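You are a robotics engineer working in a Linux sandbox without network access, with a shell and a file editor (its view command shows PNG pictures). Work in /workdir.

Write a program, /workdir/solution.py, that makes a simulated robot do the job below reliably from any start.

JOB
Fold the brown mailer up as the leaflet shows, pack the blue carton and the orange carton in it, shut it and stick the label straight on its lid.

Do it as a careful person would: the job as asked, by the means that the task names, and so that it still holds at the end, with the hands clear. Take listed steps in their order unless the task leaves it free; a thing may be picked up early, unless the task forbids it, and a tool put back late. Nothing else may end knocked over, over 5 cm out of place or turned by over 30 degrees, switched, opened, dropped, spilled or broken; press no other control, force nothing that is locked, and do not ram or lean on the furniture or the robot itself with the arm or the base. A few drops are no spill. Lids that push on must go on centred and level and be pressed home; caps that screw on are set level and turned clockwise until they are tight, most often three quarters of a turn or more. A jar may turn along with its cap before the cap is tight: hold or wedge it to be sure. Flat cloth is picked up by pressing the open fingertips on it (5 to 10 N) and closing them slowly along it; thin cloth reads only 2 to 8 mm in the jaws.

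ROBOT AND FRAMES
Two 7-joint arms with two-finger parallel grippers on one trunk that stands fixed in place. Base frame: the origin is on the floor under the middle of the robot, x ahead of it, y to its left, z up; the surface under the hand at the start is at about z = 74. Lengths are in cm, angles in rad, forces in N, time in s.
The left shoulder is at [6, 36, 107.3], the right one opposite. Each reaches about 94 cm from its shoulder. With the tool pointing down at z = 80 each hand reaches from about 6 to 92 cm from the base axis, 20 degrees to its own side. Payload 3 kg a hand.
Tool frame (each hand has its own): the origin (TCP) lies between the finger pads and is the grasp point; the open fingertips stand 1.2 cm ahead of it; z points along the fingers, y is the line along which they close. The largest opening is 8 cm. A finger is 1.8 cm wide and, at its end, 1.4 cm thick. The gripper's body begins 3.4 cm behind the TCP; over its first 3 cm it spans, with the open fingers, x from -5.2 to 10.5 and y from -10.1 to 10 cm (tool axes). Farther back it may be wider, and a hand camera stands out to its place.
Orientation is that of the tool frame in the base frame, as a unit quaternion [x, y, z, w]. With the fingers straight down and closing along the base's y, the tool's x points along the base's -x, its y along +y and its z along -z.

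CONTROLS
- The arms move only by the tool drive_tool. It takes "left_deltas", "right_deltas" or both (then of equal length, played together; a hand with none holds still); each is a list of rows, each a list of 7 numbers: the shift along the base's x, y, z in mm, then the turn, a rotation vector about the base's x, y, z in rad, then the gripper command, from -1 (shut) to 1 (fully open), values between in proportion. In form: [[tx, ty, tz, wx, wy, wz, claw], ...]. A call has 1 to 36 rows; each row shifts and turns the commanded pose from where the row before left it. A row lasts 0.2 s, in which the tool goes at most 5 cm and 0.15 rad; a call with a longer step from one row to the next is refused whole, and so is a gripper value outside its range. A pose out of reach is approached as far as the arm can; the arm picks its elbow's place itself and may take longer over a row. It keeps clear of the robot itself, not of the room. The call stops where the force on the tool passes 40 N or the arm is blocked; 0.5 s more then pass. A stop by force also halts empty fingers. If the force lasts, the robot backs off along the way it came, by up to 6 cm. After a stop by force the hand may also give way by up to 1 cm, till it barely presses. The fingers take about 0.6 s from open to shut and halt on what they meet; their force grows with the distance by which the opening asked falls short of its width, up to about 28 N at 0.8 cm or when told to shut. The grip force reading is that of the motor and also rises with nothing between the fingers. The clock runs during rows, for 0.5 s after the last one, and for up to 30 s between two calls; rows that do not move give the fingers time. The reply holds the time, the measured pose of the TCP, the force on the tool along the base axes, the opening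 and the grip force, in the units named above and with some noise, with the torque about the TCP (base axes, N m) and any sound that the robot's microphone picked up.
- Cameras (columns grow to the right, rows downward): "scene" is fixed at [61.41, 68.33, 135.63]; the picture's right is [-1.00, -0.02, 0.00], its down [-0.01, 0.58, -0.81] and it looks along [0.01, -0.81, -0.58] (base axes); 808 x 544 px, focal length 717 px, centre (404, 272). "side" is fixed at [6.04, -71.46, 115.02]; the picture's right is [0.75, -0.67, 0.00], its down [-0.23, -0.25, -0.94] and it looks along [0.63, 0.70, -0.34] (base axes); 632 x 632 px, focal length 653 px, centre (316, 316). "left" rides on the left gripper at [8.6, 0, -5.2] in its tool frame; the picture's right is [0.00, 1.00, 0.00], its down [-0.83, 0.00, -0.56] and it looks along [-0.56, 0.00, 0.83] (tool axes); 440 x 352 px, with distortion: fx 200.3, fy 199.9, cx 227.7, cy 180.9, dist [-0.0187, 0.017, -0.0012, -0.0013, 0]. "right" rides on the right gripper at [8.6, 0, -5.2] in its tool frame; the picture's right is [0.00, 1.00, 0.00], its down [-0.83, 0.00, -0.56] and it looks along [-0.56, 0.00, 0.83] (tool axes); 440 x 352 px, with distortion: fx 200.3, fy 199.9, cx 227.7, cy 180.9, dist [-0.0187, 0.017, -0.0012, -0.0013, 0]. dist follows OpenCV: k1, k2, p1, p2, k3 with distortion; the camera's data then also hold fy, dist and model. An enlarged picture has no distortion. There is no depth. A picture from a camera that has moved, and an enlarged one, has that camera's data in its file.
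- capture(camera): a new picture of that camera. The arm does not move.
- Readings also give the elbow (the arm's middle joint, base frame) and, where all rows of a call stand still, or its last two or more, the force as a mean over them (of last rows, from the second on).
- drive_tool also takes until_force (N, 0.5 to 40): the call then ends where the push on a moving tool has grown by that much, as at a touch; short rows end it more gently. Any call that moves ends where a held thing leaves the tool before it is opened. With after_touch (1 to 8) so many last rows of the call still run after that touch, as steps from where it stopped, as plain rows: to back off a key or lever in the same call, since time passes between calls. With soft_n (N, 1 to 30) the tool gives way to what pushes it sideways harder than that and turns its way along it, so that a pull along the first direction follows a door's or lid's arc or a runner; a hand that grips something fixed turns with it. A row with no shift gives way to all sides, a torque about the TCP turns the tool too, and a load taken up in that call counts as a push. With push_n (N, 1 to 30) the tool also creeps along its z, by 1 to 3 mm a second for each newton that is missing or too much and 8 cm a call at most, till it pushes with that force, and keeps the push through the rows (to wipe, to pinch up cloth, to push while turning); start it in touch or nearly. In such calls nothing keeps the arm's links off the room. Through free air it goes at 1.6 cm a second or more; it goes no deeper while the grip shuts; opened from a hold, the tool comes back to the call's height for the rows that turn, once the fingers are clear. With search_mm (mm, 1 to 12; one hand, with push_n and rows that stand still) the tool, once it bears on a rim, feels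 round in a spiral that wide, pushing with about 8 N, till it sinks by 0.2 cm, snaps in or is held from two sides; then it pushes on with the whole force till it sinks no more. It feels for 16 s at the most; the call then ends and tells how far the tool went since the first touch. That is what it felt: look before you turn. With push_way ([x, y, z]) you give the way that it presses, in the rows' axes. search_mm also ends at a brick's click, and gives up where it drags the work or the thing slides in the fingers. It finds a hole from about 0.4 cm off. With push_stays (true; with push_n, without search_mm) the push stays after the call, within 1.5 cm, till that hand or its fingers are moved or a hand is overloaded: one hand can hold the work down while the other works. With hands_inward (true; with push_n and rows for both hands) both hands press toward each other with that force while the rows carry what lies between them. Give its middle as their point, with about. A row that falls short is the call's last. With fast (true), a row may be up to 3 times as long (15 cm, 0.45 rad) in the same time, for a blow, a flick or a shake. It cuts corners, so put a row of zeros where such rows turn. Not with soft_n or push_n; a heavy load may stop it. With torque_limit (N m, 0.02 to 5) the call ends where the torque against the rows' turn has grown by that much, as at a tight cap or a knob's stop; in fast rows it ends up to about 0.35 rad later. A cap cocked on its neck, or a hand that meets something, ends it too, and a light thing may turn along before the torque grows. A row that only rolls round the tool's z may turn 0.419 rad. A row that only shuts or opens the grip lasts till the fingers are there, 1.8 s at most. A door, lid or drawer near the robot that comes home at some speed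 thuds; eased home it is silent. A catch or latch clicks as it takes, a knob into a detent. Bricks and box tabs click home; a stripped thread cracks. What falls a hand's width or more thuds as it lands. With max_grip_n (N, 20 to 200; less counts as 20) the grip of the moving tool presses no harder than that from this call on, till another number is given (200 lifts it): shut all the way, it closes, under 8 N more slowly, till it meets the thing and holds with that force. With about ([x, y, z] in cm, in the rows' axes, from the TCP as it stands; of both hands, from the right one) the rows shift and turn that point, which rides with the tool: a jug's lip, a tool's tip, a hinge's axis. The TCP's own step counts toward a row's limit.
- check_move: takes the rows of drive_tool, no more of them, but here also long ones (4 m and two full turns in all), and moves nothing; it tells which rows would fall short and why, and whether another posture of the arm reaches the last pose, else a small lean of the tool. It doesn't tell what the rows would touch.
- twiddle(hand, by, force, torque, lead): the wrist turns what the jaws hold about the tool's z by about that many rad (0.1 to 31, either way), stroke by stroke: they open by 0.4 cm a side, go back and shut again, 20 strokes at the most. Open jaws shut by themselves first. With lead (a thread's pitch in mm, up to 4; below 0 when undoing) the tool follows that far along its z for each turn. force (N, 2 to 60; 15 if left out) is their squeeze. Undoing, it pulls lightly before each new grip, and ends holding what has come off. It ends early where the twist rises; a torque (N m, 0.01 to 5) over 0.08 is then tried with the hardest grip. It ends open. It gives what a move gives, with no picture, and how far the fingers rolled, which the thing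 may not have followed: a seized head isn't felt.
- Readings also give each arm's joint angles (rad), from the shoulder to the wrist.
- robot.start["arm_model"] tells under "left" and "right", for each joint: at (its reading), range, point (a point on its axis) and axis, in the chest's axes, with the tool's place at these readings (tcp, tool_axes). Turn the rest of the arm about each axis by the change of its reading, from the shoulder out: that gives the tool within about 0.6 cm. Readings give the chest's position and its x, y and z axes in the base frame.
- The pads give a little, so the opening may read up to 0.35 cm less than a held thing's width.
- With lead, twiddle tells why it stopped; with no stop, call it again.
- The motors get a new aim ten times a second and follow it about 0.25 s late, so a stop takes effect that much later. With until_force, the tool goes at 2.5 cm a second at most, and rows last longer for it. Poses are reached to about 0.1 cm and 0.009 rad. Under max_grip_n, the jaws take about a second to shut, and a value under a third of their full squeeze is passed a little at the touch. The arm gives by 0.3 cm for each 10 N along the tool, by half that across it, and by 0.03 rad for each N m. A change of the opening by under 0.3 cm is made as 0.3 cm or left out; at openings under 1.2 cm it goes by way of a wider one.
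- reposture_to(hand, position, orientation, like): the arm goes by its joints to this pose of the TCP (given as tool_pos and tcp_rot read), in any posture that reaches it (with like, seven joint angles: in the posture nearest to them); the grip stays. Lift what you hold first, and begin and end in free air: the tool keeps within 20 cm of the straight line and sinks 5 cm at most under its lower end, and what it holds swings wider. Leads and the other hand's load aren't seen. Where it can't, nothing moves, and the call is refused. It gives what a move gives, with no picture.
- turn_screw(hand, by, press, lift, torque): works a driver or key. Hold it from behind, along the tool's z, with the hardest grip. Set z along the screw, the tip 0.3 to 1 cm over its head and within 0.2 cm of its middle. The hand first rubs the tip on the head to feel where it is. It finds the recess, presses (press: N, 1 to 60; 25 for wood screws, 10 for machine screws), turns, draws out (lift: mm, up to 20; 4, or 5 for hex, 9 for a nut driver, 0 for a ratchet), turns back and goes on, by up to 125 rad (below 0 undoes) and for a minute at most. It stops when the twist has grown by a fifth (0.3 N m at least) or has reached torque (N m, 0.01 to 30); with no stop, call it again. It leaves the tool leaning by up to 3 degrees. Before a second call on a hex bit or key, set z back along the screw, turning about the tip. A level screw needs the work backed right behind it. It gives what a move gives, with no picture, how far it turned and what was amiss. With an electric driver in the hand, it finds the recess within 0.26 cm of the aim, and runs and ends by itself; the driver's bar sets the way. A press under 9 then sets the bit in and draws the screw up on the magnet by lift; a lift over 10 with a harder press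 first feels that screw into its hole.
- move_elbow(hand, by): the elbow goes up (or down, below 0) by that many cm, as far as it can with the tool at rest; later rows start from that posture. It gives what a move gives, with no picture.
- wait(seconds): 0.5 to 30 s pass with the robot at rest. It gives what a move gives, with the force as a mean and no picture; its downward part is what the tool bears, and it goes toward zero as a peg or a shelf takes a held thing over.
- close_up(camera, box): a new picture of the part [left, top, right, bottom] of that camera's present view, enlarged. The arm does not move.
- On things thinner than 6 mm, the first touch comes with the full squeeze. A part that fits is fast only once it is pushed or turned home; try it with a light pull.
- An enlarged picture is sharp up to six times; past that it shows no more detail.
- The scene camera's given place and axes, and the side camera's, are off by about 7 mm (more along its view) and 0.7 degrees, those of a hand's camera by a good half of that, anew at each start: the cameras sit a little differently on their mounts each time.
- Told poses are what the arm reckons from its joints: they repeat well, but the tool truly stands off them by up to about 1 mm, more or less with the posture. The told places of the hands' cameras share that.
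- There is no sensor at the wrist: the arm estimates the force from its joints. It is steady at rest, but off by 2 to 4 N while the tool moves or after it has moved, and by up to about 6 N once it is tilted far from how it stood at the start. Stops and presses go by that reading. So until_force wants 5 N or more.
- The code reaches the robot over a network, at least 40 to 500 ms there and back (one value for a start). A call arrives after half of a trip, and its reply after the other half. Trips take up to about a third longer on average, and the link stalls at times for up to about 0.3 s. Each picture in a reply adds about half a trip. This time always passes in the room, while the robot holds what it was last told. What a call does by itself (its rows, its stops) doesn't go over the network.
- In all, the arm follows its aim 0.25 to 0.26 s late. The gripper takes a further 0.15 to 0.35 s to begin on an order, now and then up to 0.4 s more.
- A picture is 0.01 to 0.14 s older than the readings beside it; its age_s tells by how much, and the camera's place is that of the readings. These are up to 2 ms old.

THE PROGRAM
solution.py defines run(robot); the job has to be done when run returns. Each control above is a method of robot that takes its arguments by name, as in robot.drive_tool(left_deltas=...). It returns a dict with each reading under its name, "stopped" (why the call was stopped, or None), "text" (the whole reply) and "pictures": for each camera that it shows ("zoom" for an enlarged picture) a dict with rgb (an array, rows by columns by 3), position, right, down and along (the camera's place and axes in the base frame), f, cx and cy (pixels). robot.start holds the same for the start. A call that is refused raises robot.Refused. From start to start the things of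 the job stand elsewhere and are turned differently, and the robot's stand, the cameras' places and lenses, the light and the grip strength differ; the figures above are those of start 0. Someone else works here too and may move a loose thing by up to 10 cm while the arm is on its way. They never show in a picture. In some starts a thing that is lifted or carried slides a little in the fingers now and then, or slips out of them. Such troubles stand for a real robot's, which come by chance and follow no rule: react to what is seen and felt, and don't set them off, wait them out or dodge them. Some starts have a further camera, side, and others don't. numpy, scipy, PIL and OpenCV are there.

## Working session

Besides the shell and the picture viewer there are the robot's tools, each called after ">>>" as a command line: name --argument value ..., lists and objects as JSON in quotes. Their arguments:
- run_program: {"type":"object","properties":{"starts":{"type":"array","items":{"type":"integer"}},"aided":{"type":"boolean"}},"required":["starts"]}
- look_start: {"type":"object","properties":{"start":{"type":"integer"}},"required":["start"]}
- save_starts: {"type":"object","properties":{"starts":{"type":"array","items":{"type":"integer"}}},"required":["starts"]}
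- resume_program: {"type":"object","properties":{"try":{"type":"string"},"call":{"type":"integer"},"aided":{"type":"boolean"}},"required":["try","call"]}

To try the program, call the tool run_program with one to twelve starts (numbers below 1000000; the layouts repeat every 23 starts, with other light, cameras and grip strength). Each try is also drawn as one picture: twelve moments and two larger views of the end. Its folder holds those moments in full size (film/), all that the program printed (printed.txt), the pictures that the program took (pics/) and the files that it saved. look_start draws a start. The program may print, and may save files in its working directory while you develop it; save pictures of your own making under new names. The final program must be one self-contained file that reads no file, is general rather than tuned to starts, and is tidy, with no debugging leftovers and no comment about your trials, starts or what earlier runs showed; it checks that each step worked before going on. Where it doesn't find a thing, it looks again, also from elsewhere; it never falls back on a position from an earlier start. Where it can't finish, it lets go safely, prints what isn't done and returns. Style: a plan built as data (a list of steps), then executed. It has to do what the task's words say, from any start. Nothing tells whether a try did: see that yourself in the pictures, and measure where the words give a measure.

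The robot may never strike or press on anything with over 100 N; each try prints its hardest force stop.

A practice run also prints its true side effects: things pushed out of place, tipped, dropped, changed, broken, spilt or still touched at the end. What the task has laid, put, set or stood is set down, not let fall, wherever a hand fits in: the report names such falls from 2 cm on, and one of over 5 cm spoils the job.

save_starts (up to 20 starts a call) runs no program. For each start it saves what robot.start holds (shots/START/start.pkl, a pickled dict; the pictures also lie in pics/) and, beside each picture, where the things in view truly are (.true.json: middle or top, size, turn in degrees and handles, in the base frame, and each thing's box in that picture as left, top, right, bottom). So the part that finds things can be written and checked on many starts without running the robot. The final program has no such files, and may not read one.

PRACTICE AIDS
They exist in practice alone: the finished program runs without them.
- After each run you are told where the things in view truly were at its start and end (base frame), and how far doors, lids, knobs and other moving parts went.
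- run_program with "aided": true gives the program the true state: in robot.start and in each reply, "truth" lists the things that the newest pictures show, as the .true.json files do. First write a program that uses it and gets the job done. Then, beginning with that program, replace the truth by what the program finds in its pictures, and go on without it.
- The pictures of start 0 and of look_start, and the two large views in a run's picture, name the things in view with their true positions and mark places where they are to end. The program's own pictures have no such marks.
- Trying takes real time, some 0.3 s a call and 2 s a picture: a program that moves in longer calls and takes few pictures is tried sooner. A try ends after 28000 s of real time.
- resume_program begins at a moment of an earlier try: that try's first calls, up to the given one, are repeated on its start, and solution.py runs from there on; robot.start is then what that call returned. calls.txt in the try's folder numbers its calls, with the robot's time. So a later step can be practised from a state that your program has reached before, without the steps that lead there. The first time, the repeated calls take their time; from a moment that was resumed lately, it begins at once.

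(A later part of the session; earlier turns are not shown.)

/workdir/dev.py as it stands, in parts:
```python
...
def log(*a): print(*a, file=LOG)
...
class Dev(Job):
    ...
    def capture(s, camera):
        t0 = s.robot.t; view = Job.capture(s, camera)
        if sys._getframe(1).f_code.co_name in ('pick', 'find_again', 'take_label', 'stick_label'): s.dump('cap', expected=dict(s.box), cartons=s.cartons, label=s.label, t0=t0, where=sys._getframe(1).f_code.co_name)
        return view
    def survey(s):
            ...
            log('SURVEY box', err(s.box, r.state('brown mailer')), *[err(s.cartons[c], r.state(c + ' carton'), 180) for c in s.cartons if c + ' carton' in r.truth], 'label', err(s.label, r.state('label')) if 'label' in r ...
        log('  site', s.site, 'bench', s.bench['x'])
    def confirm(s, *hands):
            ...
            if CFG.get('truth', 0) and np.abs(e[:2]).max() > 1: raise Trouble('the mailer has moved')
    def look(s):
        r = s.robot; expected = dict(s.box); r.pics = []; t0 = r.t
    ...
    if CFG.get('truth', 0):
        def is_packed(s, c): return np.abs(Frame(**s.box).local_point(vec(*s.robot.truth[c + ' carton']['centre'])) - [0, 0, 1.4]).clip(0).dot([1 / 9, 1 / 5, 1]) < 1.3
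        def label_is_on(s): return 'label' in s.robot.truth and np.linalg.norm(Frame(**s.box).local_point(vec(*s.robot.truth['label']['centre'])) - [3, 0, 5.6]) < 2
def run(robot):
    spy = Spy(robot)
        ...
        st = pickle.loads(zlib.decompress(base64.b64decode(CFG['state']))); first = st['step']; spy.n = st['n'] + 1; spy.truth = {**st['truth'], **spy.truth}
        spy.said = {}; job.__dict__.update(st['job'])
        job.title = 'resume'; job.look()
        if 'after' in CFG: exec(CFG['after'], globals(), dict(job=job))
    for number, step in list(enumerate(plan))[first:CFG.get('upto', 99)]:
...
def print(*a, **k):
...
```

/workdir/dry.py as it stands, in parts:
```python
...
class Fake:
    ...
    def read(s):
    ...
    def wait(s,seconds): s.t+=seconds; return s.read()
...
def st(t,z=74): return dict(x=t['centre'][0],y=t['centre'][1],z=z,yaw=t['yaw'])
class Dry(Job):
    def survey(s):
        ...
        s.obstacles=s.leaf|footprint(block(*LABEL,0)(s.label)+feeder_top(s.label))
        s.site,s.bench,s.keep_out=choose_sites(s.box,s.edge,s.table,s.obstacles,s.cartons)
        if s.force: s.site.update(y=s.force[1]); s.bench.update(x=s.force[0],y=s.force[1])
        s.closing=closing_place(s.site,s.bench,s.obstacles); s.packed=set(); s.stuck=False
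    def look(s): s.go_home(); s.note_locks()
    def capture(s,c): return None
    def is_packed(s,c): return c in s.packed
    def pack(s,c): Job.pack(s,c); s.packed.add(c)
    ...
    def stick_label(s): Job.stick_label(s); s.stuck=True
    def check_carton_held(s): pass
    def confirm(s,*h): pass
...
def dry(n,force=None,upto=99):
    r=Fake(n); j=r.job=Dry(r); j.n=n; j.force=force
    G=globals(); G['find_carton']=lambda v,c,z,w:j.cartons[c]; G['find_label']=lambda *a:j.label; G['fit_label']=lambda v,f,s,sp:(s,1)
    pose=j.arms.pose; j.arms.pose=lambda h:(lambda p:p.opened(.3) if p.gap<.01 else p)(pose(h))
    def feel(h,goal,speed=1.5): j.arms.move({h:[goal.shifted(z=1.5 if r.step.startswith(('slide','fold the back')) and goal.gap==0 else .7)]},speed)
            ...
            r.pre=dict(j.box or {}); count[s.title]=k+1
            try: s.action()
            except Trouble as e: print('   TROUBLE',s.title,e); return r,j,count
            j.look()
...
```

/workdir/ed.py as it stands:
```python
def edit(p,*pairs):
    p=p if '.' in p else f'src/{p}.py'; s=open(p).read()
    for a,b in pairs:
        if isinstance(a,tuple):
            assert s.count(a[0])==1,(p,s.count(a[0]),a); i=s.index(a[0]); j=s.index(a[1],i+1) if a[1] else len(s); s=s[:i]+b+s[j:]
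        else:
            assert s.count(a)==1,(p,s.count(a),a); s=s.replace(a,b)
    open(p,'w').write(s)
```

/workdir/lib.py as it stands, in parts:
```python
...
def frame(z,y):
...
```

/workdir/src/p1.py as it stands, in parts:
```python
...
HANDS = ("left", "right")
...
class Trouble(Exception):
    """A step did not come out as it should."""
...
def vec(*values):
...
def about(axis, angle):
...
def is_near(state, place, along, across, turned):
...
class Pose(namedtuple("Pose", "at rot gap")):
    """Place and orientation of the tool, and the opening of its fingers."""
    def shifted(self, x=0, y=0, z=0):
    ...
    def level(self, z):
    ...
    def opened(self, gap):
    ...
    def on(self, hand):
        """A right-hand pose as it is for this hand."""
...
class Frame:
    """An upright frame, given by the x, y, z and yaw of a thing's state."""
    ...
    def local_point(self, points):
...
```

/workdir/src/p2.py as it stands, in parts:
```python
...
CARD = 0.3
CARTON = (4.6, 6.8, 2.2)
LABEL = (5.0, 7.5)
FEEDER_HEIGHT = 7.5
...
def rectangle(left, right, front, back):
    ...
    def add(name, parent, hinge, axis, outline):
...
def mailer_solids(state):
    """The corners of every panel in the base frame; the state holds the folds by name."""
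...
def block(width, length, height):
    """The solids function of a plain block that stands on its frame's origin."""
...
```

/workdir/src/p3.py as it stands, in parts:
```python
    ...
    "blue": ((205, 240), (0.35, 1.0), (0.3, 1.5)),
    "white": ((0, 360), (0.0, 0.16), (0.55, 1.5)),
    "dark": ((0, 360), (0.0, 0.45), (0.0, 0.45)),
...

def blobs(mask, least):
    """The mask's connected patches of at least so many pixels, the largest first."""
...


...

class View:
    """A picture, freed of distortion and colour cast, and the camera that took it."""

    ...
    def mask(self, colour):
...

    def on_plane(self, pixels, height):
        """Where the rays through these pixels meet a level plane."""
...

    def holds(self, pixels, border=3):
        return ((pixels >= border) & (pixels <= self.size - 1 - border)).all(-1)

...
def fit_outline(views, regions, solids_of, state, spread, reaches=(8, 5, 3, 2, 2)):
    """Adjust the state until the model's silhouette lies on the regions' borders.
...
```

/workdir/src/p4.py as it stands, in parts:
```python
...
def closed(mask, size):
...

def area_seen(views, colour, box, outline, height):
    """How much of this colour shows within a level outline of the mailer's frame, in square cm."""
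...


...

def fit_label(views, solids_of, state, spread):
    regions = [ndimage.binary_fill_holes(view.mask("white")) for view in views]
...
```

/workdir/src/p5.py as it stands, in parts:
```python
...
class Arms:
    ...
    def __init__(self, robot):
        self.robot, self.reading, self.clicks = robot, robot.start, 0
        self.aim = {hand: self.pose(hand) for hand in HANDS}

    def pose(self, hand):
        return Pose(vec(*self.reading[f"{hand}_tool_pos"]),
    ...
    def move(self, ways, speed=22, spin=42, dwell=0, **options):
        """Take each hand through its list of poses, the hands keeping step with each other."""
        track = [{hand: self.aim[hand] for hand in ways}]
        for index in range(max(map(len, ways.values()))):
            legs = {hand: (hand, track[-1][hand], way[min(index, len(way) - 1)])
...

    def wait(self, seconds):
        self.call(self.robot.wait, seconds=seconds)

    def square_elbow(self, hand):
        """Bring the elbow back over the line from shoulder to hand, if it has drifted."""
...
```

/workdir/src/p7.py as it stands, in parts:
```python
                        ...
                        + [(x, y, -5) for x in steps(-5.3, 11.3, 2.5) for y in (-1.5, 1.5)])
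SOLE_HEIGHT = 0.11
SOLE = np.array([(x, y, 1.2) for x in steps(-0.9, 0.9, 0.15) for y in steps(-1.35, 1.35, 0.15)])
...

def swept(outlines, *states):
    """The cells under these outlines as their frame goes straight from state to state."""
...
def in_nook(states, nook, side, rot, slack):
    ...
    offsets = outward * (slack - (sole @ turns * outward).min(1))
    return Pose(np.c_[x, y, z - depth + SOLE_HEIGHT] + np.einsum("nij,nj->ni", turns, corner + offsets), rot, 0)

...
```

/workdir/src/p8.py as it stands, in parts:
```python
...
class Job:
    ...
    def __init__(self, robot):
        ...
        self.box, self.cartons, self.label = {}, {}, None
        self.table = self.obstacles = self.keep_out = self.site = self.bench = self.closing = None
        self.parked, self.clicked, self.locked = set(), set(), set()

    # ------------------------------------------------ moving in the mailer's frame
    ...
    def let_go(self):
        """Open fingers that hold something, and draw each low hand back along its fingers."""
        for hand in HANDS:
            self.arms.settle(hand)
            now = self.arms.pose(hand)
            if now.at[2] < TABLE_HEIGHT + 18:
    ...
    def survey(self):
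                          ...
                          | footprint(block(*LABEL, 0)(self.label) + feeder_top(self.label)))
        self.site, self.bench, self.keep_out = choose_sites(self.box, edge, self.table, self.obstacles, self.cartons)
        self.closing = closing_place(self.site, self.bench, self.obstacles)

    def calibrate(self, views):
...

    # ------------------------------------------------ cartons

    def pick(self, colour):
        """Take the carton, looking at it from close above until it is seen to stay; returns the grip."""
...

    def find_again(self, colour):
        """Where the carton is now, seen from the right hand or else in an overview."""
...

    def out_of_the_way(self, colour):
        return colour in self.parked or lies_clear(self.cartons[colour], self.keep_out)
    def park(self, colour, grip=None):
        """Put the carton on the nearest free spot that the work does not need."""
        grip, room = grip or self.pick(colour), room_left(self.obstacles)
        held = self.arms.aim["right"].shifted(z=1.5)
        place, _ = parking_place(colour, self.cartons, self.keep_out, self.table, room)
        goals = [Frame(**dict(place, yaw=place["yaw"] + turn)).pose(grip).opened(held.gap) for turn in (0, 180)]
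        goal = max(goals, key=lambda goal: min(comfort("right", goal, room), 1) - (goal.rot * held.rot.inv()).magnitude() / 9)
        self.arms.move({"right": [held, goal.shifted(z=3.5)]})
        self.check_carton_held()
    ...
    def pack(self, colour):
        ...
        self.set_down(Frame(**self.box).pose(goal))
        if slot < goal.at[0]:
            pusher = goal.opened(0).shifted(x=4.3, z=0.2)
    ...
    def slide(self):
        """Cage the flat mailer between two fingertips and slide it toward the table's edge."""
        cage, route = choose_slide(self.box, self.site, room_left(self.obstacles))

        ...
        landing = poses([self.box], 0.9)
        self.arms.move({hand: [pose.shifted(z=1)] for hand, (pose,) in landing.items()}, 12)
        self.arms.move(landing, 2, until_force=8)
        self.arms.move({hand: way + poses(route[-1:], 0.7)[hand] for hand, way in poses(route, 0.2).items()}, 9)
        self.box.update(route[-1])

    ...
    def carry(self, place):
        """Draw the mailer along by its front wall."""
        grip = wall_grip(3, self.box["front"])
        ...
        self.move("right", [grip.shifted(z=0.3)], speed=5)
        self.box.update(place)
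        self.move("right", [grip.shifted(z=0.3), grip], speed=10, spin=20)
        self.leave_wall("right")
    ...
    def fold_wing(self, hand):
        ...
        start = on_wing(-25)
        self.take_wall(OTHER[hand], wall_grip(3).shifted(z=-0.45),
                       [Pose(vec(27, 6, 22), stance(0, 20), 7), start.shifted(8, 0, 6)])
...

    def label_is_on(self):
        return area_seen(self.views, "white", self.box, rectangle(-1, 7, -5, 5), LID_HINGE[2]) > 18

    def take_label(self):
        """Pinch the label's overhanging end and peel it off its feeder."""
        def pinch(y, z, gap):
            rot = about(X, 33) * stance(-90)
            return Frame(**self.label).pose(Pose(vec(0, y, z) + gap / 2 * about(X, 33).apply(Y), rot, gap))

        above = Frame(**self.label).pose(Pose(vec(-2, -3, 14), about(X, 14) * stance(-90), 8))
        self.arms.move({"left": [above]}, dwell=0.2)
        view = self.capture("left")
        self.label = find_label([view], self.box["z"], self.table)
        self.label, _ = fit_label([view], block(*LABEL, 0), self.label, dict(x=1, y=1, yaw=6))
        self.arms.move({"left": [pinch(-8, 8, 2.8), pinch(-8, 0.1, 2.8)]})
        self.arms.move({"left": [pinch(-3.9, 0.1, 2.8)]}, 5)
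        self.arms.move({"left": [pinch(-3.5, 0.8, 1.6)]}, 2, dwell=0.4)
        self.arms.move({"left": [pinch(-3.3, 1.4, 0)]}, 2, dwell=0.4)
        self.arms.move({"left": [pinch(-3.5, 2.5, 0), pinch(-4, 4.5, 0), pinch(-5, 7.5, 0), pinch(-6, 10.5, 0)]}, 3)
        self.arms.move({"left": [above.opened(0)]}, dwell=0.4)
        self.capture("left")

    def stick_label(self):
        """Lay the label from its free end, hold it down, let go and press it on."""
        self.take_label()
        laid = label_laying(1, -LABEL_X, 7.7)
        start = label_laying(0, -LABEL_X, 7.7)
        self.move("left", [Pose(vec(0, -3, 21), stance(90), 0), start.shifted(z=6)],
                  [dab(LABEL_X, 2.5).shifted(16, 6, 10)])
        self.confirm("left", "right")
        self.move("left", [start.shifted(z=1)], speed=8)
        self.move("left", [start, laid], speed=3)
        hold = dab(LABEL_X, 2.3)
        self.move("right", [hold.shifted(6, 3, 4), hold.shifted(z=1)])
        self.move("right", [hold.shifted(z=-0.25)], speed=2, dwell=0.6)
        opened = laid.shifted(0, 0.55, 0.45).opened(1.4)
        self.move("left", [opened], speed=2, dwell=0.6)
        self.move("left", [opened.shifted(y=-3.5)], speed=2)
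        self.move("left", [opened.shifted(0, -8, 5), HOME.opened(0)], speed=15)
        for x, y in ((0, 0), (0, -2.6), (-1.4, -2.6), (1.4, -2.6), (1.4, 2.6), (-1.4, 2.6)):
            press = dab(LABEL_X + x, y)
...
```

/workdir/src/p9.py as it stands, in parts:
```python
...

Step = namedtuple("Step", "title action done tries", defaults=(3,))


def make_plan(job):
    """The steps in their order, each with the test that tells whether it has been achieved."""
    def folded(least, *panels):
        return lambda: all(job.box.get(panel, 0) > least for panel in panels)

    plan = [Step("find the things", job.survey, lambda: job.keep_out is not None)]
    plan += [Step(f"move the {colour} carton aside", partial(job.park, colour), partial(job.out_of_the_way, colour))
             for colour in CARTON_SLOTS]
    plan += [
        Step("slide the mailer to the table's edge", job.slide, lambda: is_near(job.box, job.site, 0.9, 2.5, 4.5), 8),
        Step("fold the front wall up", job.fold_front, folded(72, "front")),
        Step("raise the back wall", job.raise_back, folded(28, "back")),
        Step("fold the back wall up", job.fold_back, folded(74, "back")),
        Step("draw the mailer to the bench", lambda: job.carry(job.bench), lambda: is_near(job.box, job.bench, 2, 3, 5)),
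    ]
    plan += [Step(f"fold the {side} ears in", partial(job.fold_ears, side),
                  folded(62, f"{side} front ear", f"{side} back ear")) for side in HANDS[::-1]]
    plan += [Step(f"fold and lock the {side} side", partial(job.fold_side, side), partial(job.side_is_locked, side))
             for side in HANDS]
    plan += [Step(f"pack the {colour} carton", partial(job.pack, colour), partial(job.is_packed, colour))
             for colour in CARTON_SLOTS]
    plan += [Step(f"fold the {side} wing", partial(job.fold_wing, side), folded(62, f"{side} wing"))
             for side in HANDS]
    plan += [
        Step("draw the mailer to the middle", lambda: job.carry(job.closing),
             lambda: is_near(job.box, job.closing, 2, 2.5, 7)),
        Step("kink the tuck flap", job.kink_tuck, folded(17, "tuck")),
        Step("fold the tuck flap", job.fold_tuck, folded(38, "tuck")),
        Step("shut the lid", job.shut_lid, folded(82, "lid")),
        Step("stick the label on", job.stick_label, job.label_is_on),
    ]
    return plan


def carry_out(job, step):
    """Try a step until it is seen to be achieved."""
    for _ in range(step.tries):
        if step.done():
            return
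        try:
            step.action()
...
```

View /workdir/v/a.png

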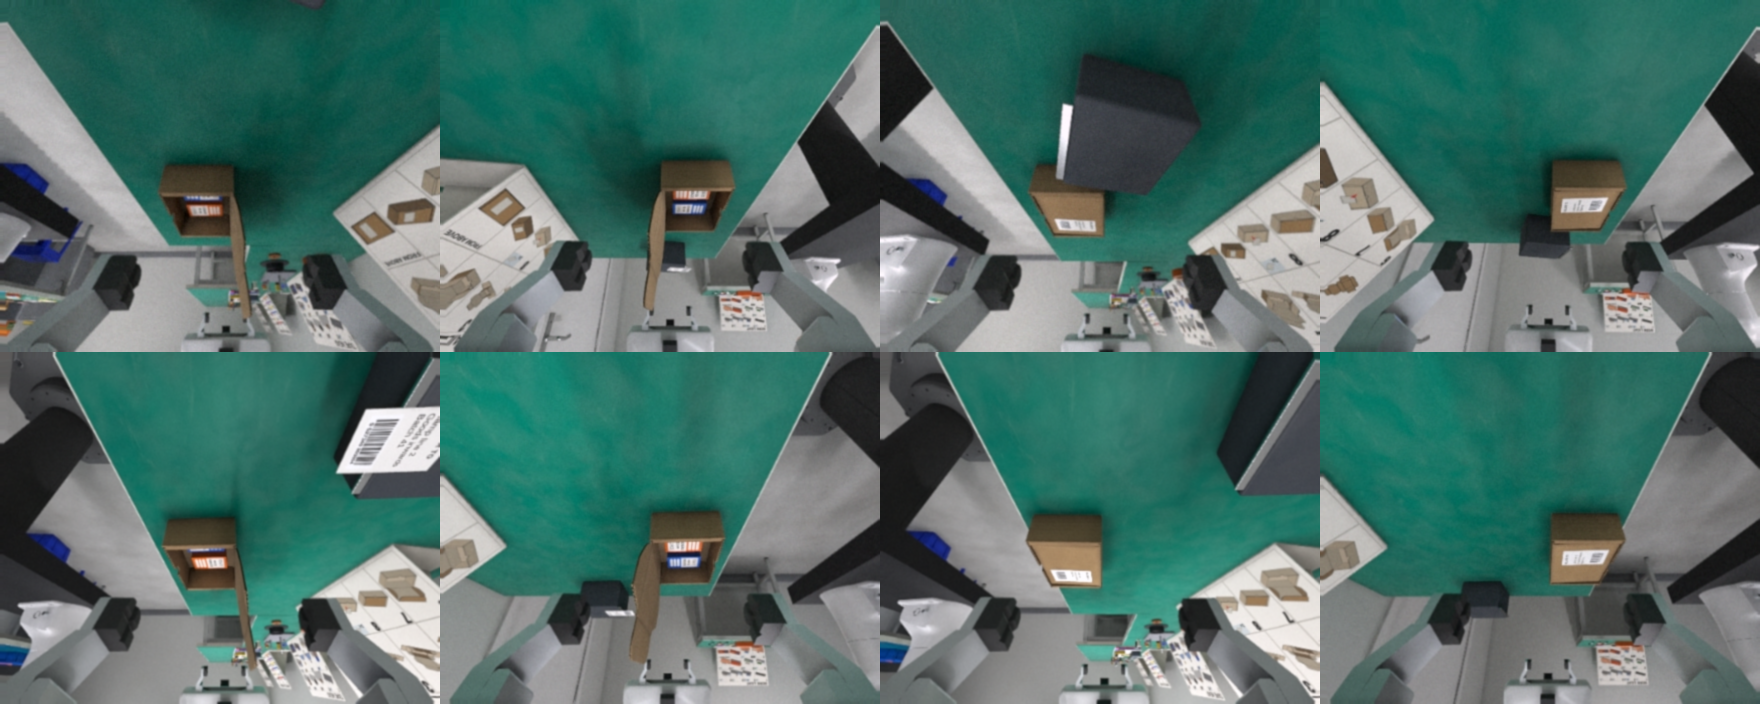

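```bash
cd /workdir && cp -r src src_076 && cat > e1.py <<'E'
from ed import edit
edit('p3',(('def blobs(','class View'),''),(('    def on_plane(','    def holds('),''),
 ('"white": ((0, 360), (0.0, 0.16), (0.55, 1.5))','"white": ((0, 360), (0.0, 0.16), (0.5, 1.5))'))
edit('p5',(('    def wait(self','    def square_elbow'),''),
 ('''        self.aim = {hand: self.pose(hand) for hand in HANDS}
''','''        self.aim = {hand: self.pose(hand) for hand in HANDS}
        self.kept_shut = None
'''),
 ('''        track = [{hand: self.aim[hand] for hand in ways}]
''','''        ways = {hand: [pose.opened(0) for pose in way] if hand == self.kept_shut else way
                for hand, way in ways.items()}
        track = [{hand: self.aim[hand] for hand in ways}]
'''))
edit('p7',('SOLE_HEIGHT = 0.11','SOLE_CLEARANCE = 0.13'),('z - depth + SOLE_HEIGHT]','z - depth]'),
 ('''def swept(''','''def raised_panels(box):
    return footprint([corners for corners in mailer_solids(box) if corners[:, 2].max() > box["z"] + 3])


def swept('''))
edit('p4',('''def area_seen(''','''def find_packed(views, colour, box):
    """The middle of a carton that lies in the mailer, in the mailer's frame."""
    tinted = closed(from_above(views, colour, box["z"] + CARD + CARTON[2]) > 0, 3)
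    floor = footprint(mailer_solids(box)[:1])
    state, _ = best_place([(tinted & floor, block(*CARTON))], [box["yaw"]], box["z"])
    return Frame(**box).local_point(Frame(**state).origin)


def area_seen('''),
 (('def fit_label(',None),'''def find_label_near(view, label):
    """The exact place of a label that is seen from close by, if it still lies on its feeder."""
    z, near = label["z"] - FEEDER_HEIGHT, np.linalg.norm(GRID - [label["x"], label["y"]], axis=2) < 14
    label, _ = fit_outline([view], [ndimage.binary_fill_holes(view.mask("white"))], block(*LABEL, 0),
                           find_label([view], z, near), dict(x=1, y=1, yaw=6), (14, 8, 5, 3, 3))
    return label if area_seen([view], "white", label, rectangle(-2.5, 2.5, -3.75, 3.75), 0) > 20 else None
'''))
edit('p8',
 ('''        self.table = self.obstacles = self.keep_out = self.site = self.bench = self.closing = None
        self.parked, self.clicked, self.locked = set(), set(), set()
''','''        self.table = self.obstacles = self.keep_out = None
        self.places = {}
        self.parked, self.packed, self.clicked, self.locked = set(), set(), set(), set()
'''),
 ('''        """Open fingers that hold something, and draw each low hand back along its fingers."""
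        for hand in HANDS:
            self.arms.settle(hand)
''','''        """Lower a held carton, open fingers that hold something, and draw each low hand back."""
        self.arms.settle("right")
        if self.holds_carton():
            self.arms.feel("right", self.arms.aim["right"].level(TABLE_HEIGHT + 1), 2.5)
        for hand in HANDS:
            self.arms.settle(hand)
'''),
 ('''        self.site, self.bench, self.keep_out = choose_sites(self.box, edge, self.table, self.obstacles, self.cartons)
        self.closing = closing_place(self.site, self.bench, self.obstacles)
''','''        site, bench, self.keep_out = choose_sites(self.box, edge, self.table, self.obstacles, self.cartons)
        self.places = dict(edge=site, bench=bench, packing=bench, closing=closing_place(site, bench, self.obstacles))
'''),
 ('''    # ------------------------------------------------ cartons
''','''    def is_at(self, place, along=2.2, across=4, turned=8):
        return is_near(self.box, self.places[place], along, across, turned)

    # ------------------------------------------------ cartons
'''),
 (('    def pick(self','    def find_again('),'''    def room(self):
        return room_left(self.obstacles | raised_panels(self.box))

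    def make_room(self, carton):
        """Draw the mailer aside if the carton lies too close to its walls for the hand."""
        if (raised_panels(self.box) & (np.linalg.norm(GRID - [carton["x"], carton["y"]], axis=2) < 11)).any():
            self.places["packing"] = dict(self.places["bench"], y=self.box["y"] + 11)
            self.go_home()
            self.carry("packing")
            self.look()

    def pick(self, colour):
        """Take the carton, looking at it from close above until it is seen to stay; returns the grip."""
        for _ in range(4):
            before = self.cartons[colour]
            self.make_room(before)
            above = Frame(**before).pose(carton_grip(before, self.room())).opened(8).shifted(z=10)
            self.arms.move({"right": [above.level(self.arms.aim["right"].at[2]), above]}, dwell=0.2)
            carton = self.cartons[colour] = self.find_again(colour)
            if math.hypot(carton["x"] - before["x"], carton["y"] - before["y"]) < 2:
                grip = carton_grip(carton, self.room())
                self.grasp(Frame(**carton).pose(grip), 2.4)
                return grip
            self.arms.move({"right": [self.arms.aim["right"].level(TABLE_HEIGHT + HOME.at[2])]})
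        raise Trouble("the carton does not stay in one place")

    def pick_inside(self, colour, grip):
        """Take hold again of a carton that has slipped into the mailer."""
        self.move("right", [grip.shifted(y=-2).level(z).opened(8) for z in (20, 13)], dwell=0.2)
        x, _, _ = find_packed([self.capture("right")], colour, self.box)
        grip = grip.shifted(x=np.clip(x, -3, 3) - grip.at[0])
        self.move("right", [grip.level(8).opened(grip.gap + 1.8)])
        self.grasp(Frame(**self.box).pose(grip), 1.8)

    def grasp(self, pose, play):
        wide, tight = pose.opened(min(pose.gap + play, 8)), pose.opened(pose.gap - 0.8)
        self.arms.move({"right": [wide.shifted(z=1.8)]}, 12)
        if self.arms.feel("right", wide, 2.5):
            raise Trouble("a finger has landed on the carton")
        self.arms.move({"right": [tight]}, dwell=0.4)
        self.arms.move({"right": [tight.shifted(z=1.5)]}, 10)
        self.check_carton_held()

'''),
 (('    def check_carton_held(','    def out_of_the_way('),'''    def holds_carton(self):
        return self.arms.pose("right").gap > max(self.arms.aim["right"].gap + 0.3, CARTON[0] - 0.5)

    def check_carton_held(self):
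        if not self.holds_carton():
            raise Trouble("the carton is not in the fingers")

    def set_down(self, pose):
        self.check_carton_held()
        self.arms.move({"right": [pose.shifted(z=1.2)]}, 8)
        self.check_carton_held()
        self.arms.feel("right", pose.shifted(z=-0.8))
        landed = self.arms.aim["right"].opened(min(pose.gap + 1.5, 8))
        self.arms.move({"right": [landed]}, dwell=0.4)
        self.arms.move({"right": [landed.shifted(z=2.5)]}, 10)

'''),
 ('''        grip, room = grip or self.pick(colour), room_left(self.obstacles)
        held = self.arms.aim["right"].shifted(z=1.5)
''','''        grip, room = grip or self.pick(colour), self.room()
        held = self.arms.aim["right"].shifted(z=1.5)
'''),
 ('goal.shifted(z=3.5)]})','goal.shifted(z=3)]})'),
 (('    def is_packed(','        if slot < goal.at[0]:'),'''    def is_inside(self, colour):
        return area_seen(self.views, colour, self.box, rectangle(-7.5, 7.5, -5, 5), CARD + CARTON[2]) > 5

    def is_packed(self, colour):
        return colour in self.packed and self.is_inside(colour)

    def fetch(self, colour, goal):
        """Carry the carton low round the lid, then over the side wall to above its goal."""
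        grip = self.pick(colour)
        if grip.at[2] < 2 or grip.gap > CARTON[0]:
            self.park(colour, grip)
            raise Trouble("the carton had to be laid out better first")
        held = self.here("right").level(4.8)
        x, y, z = held.at
        self.move("right", [held, held._replace(at=vec(max(x, 25), min(y, 13), z)), goal._replace(at=vec(25, -3, z))])
        self.check_carton_held()
        self.confirm("left")
        self.move("right", [goal._replace(at=vec(20, -2, 8.7)), goal.shifted(y=-1.2).level(8.7), goal.level(7)])

    def pack(self, colour):
        """Lower the carton in where the fingers have room, and push it on to its place."""
        slot = CARTON_SLOTS[colour]
        goal = Pose(vec(np.clip(slot, -2.5, 2.5), -0.2, 2 + CARD), stance(), CARTON[0] - 0.8)
        if self.is_inside(colour):
            self.pick_inside(colour, goal.opened(CARTON[0]))
        else:
            self.fetch(colour, goal)
        self.set_down(Frame(**self.box).pose(goal))
        self.packed.add(colour)
'''),
 ('choose_slide(self.box, self.site, ','choose_slide(self.box, self.places["edge"], '),
 (('        self.arms.move({hand: [pose.shifted(z=1)] for hand, (pose,) in landing','        self.box.update(route[-1])'),
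 '''        self.arms.move({hand: [pose.shifted(z=0.7)] for hand, (pose,) in landing.items()}, 12)
        rises = {}
        for hand, (pose,) in landing.items():
            self.arms.feel(hand, pose.shifted(z=-1.5))
            rises[hand] = self.arms.pose(hand).at[2] - pose.at[2] + SOLE_CLEARANCE
            self.arms.move({hand: [pose.shifted(z=rises[hand])]})
        if np.ptp(list(rises.values())) > 0.27:
            raise Trouble("a finger has landed on the mailer")
        self.arms.move({hand: [pose.shifted(z=rises[hand]) for pose in way + poses(route[-1:], 0.7)[hand]]
                        for hand, way in poses(route, 0.2).items()}, 8)
'''),
 ('        self.box.update(place)\n','        self.box.update(self.places[place])\n'),
 ('"""Draw the mailer along by its front wall."""','"""Draw the mailer to one of its places by the front wall."""'),
 ('wall_grip(3).shifted(z=-0.45),','wall_grip(3),'),
 (('    def label_is_on(','        laid = label_laying(1'),'''    def label_is_on(self):
        return all(area_seen([view], "white", self.box, rectangle(-1, 7, -5, 5), LID_HINGE[2]) > 22
                   for view in self.views)

    def see_label(self):
        """Look at the feeder from close above; tells whether the label lies on it."""
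        above = Pose(vec(-2, -3, 14), about(X, 14) * stance(-90), 8)
        self.arms.move({"left": [Frame(**self.label).pose(above)]}, dwell=0.4)
        label = find_label_near(self.capture("left"), self.label)
        self.label = label or self.label
        return label is not None

    def take_label(self):
        """Pinch the label's overhanging end and peel it off its feeder."""
        def pinch(y, z, gap):
            rot = about(X, 33) * stance(-90)
            return Frame(**self.label).pose(Pose(vec(0, y, z) + gap / 2 * about(X, 33).apply(Y), rot, gap))

        if not self.see_label():
            self.go_home()
            self.label = find_label(self.overview(), TABLE_HEIGHT, self.table & ~raised_panels(self.box))
            self.go_home()
            if not self.see_label():
                raise Trouble("there is no label on the feeder")
        self.arms.move({"left": [pinch(-8, 8, 2.8), pinch(-8, 0.1, 2.8)]})
        self.arms.move({"left": [pinch(-3.9, 0.1, 2.8)]}, 5)
        self.arms.move({"left": [pinch(-3.5, 0.8, 1.6)]}, 2, dwell=0.4)
        self.arms.kept_shut = "left"
        with suppress(Trouble):
            self.arms.move({"left": [pinch(-3.3, 1.4, 0)]}, 2, dwell=0.4)
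        self.arms.move({"left": [pinch(-3.5, 2.5, 0), pinch(-4, 4.5, 0), pinch(-5, 7.5, 0), pinch(-6, 10.5, 0)]}, 3)
        if self.see_label():
            self.arms.kept_shut = None
            raise Trouble("the label is still on its feeder")

    def stick_label(self):
        """Lay the label from its free end, hold it down, let go and press it on."""
        if not self.arms.kept_shut:
            self.take_label()
'''),
 ('''        opened = laid.shifted(0, 0.55, 0.45).opened(1.4)
''','''        opened, self.arms.kept_shut = laid.shifted(0, 0.55, 0.45).opened(1.4), None
'''))
edit('p9',('"title action done tries", defaults=(3,))','"title action done place tries", defaults=(None, 3))'),
 (('def make_plan(','def run('),'''def make_plan(job):
    """The steps in their order: the action, the test that it has been achieved, and the mailer's place for it."""
    def folded(least, *panels):
        return lambda: all(job.box.get(panel, 0) > least for panel in panels)

    plan = [Step("find the things", job.survey, lambda: bool(job.places))]
    plan += [Step(f"move the {colour} carton aside", partial(job.park, colour), partial(job.out_of_the_way, colour),
                  tries=5) for colour in CARTON_SLOTS]
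    plan += [
        Step("slide the mailer to the table's edge", job.slide, partial(job.is_at, "edge", 0.9, 2.5, 4.5), tries=8),
        Step("fold the front wall up", job.fold_front, folded(72, "front")),
        Step("raise the back wall", job.raise_back, folded(28, "back")),
        Step("fold the back wall up", job.fold_back, folded(74, "back")),
        Step("draw the mailer to the bench", partial(job.carry, "bench"), partial(job.is_at, "bench", 2, 3, 5)),
    ]
    plan += [Step(f"fold the {side} ears in", partial(job.fold_ears, side),
                  folded(62, f"{side} front ear", f"{side} back ear"), "bench") for side in HANDS[::-1]]
    plan += [Step(f"fold and lock the {side} side", partial(job.fold_side, side),
                  partial(job.side_is_locked, side), "bench") for side in HANDS]
    plan += [Step(f"pack the {colour} carton", partial(job.pack, colour), partial(job.is_packed, colour), "packing", 6)
             for colour in CARTON_SLOTS]
    plan += [Step(f"fold the {side} wing", partial(job.fold_wing, side), folded(62, f"{side} wing"), "bench")
             for side in HANDS]
    plan += [
        Step("draw the mailer to the middle", partial(job.carry, "closing"), partial(job.is_at, "closing", 2, 2.5, 7)),
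        Step("kink the tuck flap", job.kink_tuck, folded(17, "tuck"), "closing"),
        Step("fold the tuck flap", job.fold_tuck, folded(38, "tuck"), "closing"),
        Step("shut the lid", job.shut_lid, folded(82, "lid")),
        Step("stick the label on", job.stick_label, job.label_is_on),
    ]
    return plan


def carry_out(job, step):
    """Try a step until it is seen to be achieved."""
    for _ in range(step.tries):
        if step.done():
            return
        try:
            if step.place and not job.is_at(step.place):
                job.carry(step.place)
                job.look()
            step.action()
        except Trouble as trouble:
            print(f"Could not {step.title} this time: {trouble}.")
            job.let_go()
        if job.box:
            job.look()
    if not step.done():
        raise Trouble("every try has failed")


'''))
edit('dev.py',("log('  site', s.site, 'bench', s.bench['x'])","log('  site', s.places['edge'], 'bench', s.places['bench']['x'])"),
 ("in ('pick', 'find_again', 'take_label', 'stick_label')","in ('pick_inside', 'find_again', 'see_label')"),
 ("job.__dict__.update(st['job'])\n","job.__dict__.update(st['job'])\n        if 'site' in st['job']: job.places = dict(edge=job.site, bench=job.bench, packing=job.bench, closing=job.closing); job.packed = set(list(CARTON_SLOTS)[:max(first - 12, 0)])\n"))
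edit('dry.py',(("        s.site,s.bench,s.keep_out","    def look("),'''        s.site,s.bench,s.keep_out=choose_sites(s.box,s.edge,s.table,s.obstacles,s.cartons)
        if s.force: s.site.update(y=s.force[1]); s.bench.update(x=s.force[0],y=s.force[1])
        s.places=dict(edge=s.site,bench=s.bench,packing=s.bench,closing=closing_place(s.site,s.bench,s.obstacles)); s.stuck=False
    def see_label(s): Job.see_label(s); return not s.arms.kept_shut
    def is_inside(s,c): return False
'''),("; G['find_label']=lambda *a:j.label; G['fit_label']=lambda v,f,s,sp:(s,1)","; G['find_label_near']=lambda *a:j.label"),
("            try: s.action()\n","            try:\n                if s.place and not j.is_at(s.place): j.carry(s.place); j.look()\n                s.action()\n"))
E
python3 e1.py && python3 b.py && for n in 0 5 9 12; do python3 dry.py $n | head -12 | cut -c1-160; done
```

```text
0 site 51,-8 bench 58 t=648 {'moveo': 1, 'slidem': 2} blocked 3
     ('fold the front wall up', 324, 'l', 'reach') (np.float64(0.5), 'q7')
     ('fold the front wall up', 326, 'l', 'reach') (np.float64(0.0), 'q7')
     ('fold the front wall up', 44, 'l', 'reach') (np.float64(1.0), 'q7')
     ('fold the right ears in', 381, 'arms') (1.1, 'bulge', 'bulge')
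     ('fold and lock the left', 445, 'arms') (-2.1, 'bulge', 'bulge')
     ('fold and lock the left', 446, 'arms') (-2.1, 'bulge', 'bulge')
     ('fold and lock the left', 413, 'arms') (0.9, 'bulge', 'bulge')
     ('fold and lock the left', 415, 'arms') (-1.6, 'bulge', 'bulge')
     ('fold and lock the left', 468, 'arms') (-1.6, 'bulge', 'bulge')
     ('fold and lock the left', 469, 'arms') (-1.4, 'bulge', 'bulge')
     ('fold and lock the left', 471, 'arms') (-1.1, 'bulge', 'bulge')
5 site 51,-24 bench 58 t=647 {'moveb': 1, 'moveo': 1, 'slidem': 1} blocked 0
     ('move the blue carton a', 188, 'r', 'reach') (np.float64(0.9), 'q7')
     ('move the blue carton a', 207, 'r', 'reach') (np.float64(0.0), 'q7')
     ('move the blue carton a', 208, 'r', 'reach') (np.float64(0.0), 'q7')
     ('move the blue carton a', 210, 'r', 'reach') (np.float64(0.0), 'q7')
     ('move the blue carton a', 211, 'r', 'reach') (np.float64(0.0), 'q7')
     ('move the blue carton a', 251, 'r', 'reach') (np.float64(0.0), 'q7')
     ('fold and lock the left', 445, 'arms') (0.2, 'bulge', 'bulge')
     ('fold and lock the left', 446, 'arms') (0.6, 'bulge', 'bulge')
     ('fold and lock the left', 415, 'arms') (0.4, 'bulge', 'bulge')
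     ('fold and lock the left', 468, 'arms') (0.2, 'bulge', 'bulge')
     ('fold and lock the left', 469, 'arms') (1.0, 'bulge', 'bulge')
9 site 51,-24 bench 58 t=668 {'moveb': 1, 'moveo': 1, 'slidem': 2} blocked 5
     ('fold and lock the left', 445, 'arms') (0.7, 'bulge', 'bulge')
     ('fold and lock the left', 446, 'arms') (0.9, 'bulge', 'bulge')
     ('fold and lock the left', 415, 'arms') (0.9, 'bulge', 'bulge')
     ('fold and lock the left', 468, 'arms') (0.7, 'bulge', 'bulge')
     ('fold and lock the left', 469, 'arms') (1.5, 'bulge', 'bulge')
     ('fold and lock the left', 471, 'arms') (1.3, 'bulge', 'bulge')
     ('fold and lock the left', 472, 'arms') (1.3, 'bulge', 'bulge')
     ('fold and lock the left', 473, 'arms') (1.1, 'bulge', 'bulge')
     ('fold and lock the left', 461, 'arms') (1.1, 'bulge', 'bulge')
     ('fold and lock the left', 462, 'arms') (0.5, 'bulge', 'bulge')
     ('fold and lock the left', 91, 'arms') (0.4, 'bulge', 'bulge')
12 site 51,-14 bench 57 t=641 {'moveo': 1, 'slidem': 2} blocked 0
     ('fold the right ears in', 381, 'arms') (-0.7, 'bulge', 'bulge')
     ('fold the right ears in', 383, 'arms') (-0.7, 'bulge', 'bulge')
     ('fold and lock the left', 445, 'arms') (-0.8, 'bulge', 'bulge')
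     ('fold and lock the left', 446, 'arms') (-0.6, 'bulge', 'bulge')
     ('fold and lock the left', 415, 'arms') (-0.2, 'bulge', 'bulge')
     ('fold and lock the left', 468, 'arms') (-0.3, 'bulge', 'bulge')
     ('fold and lock the left', 469, 'arms') (0.2, 'bulge', 'bulge')
     ('fold and lock the left', 471, 'arms') (0.3, 'bulge', 'bulge')
     ('fold and lock the left', 472, 'arms') (0.3, 'bulge', 'bulge')
     ('fold and lock the left', 473, 'arms') (0.1, 'bulge', 'bulge')
     ('fold and lock the left', 461, 'arms') (0.1, 'bulge', 'bulge')
```

```bash
cd /workdir && python3 - <<'E'
from ed import edit
edit('p8',('around = self.table & ~footprint(mailer_solids(self.box))\n        try:','around = self.table & ~self.obstacles & ~footprint(mailer_solids(self.box))\n        try:'))
E
python3 b.py scene=0 && python3 -c "import ast;ast.parse(open('solution.py').read())"
```

```text
(no output)
```

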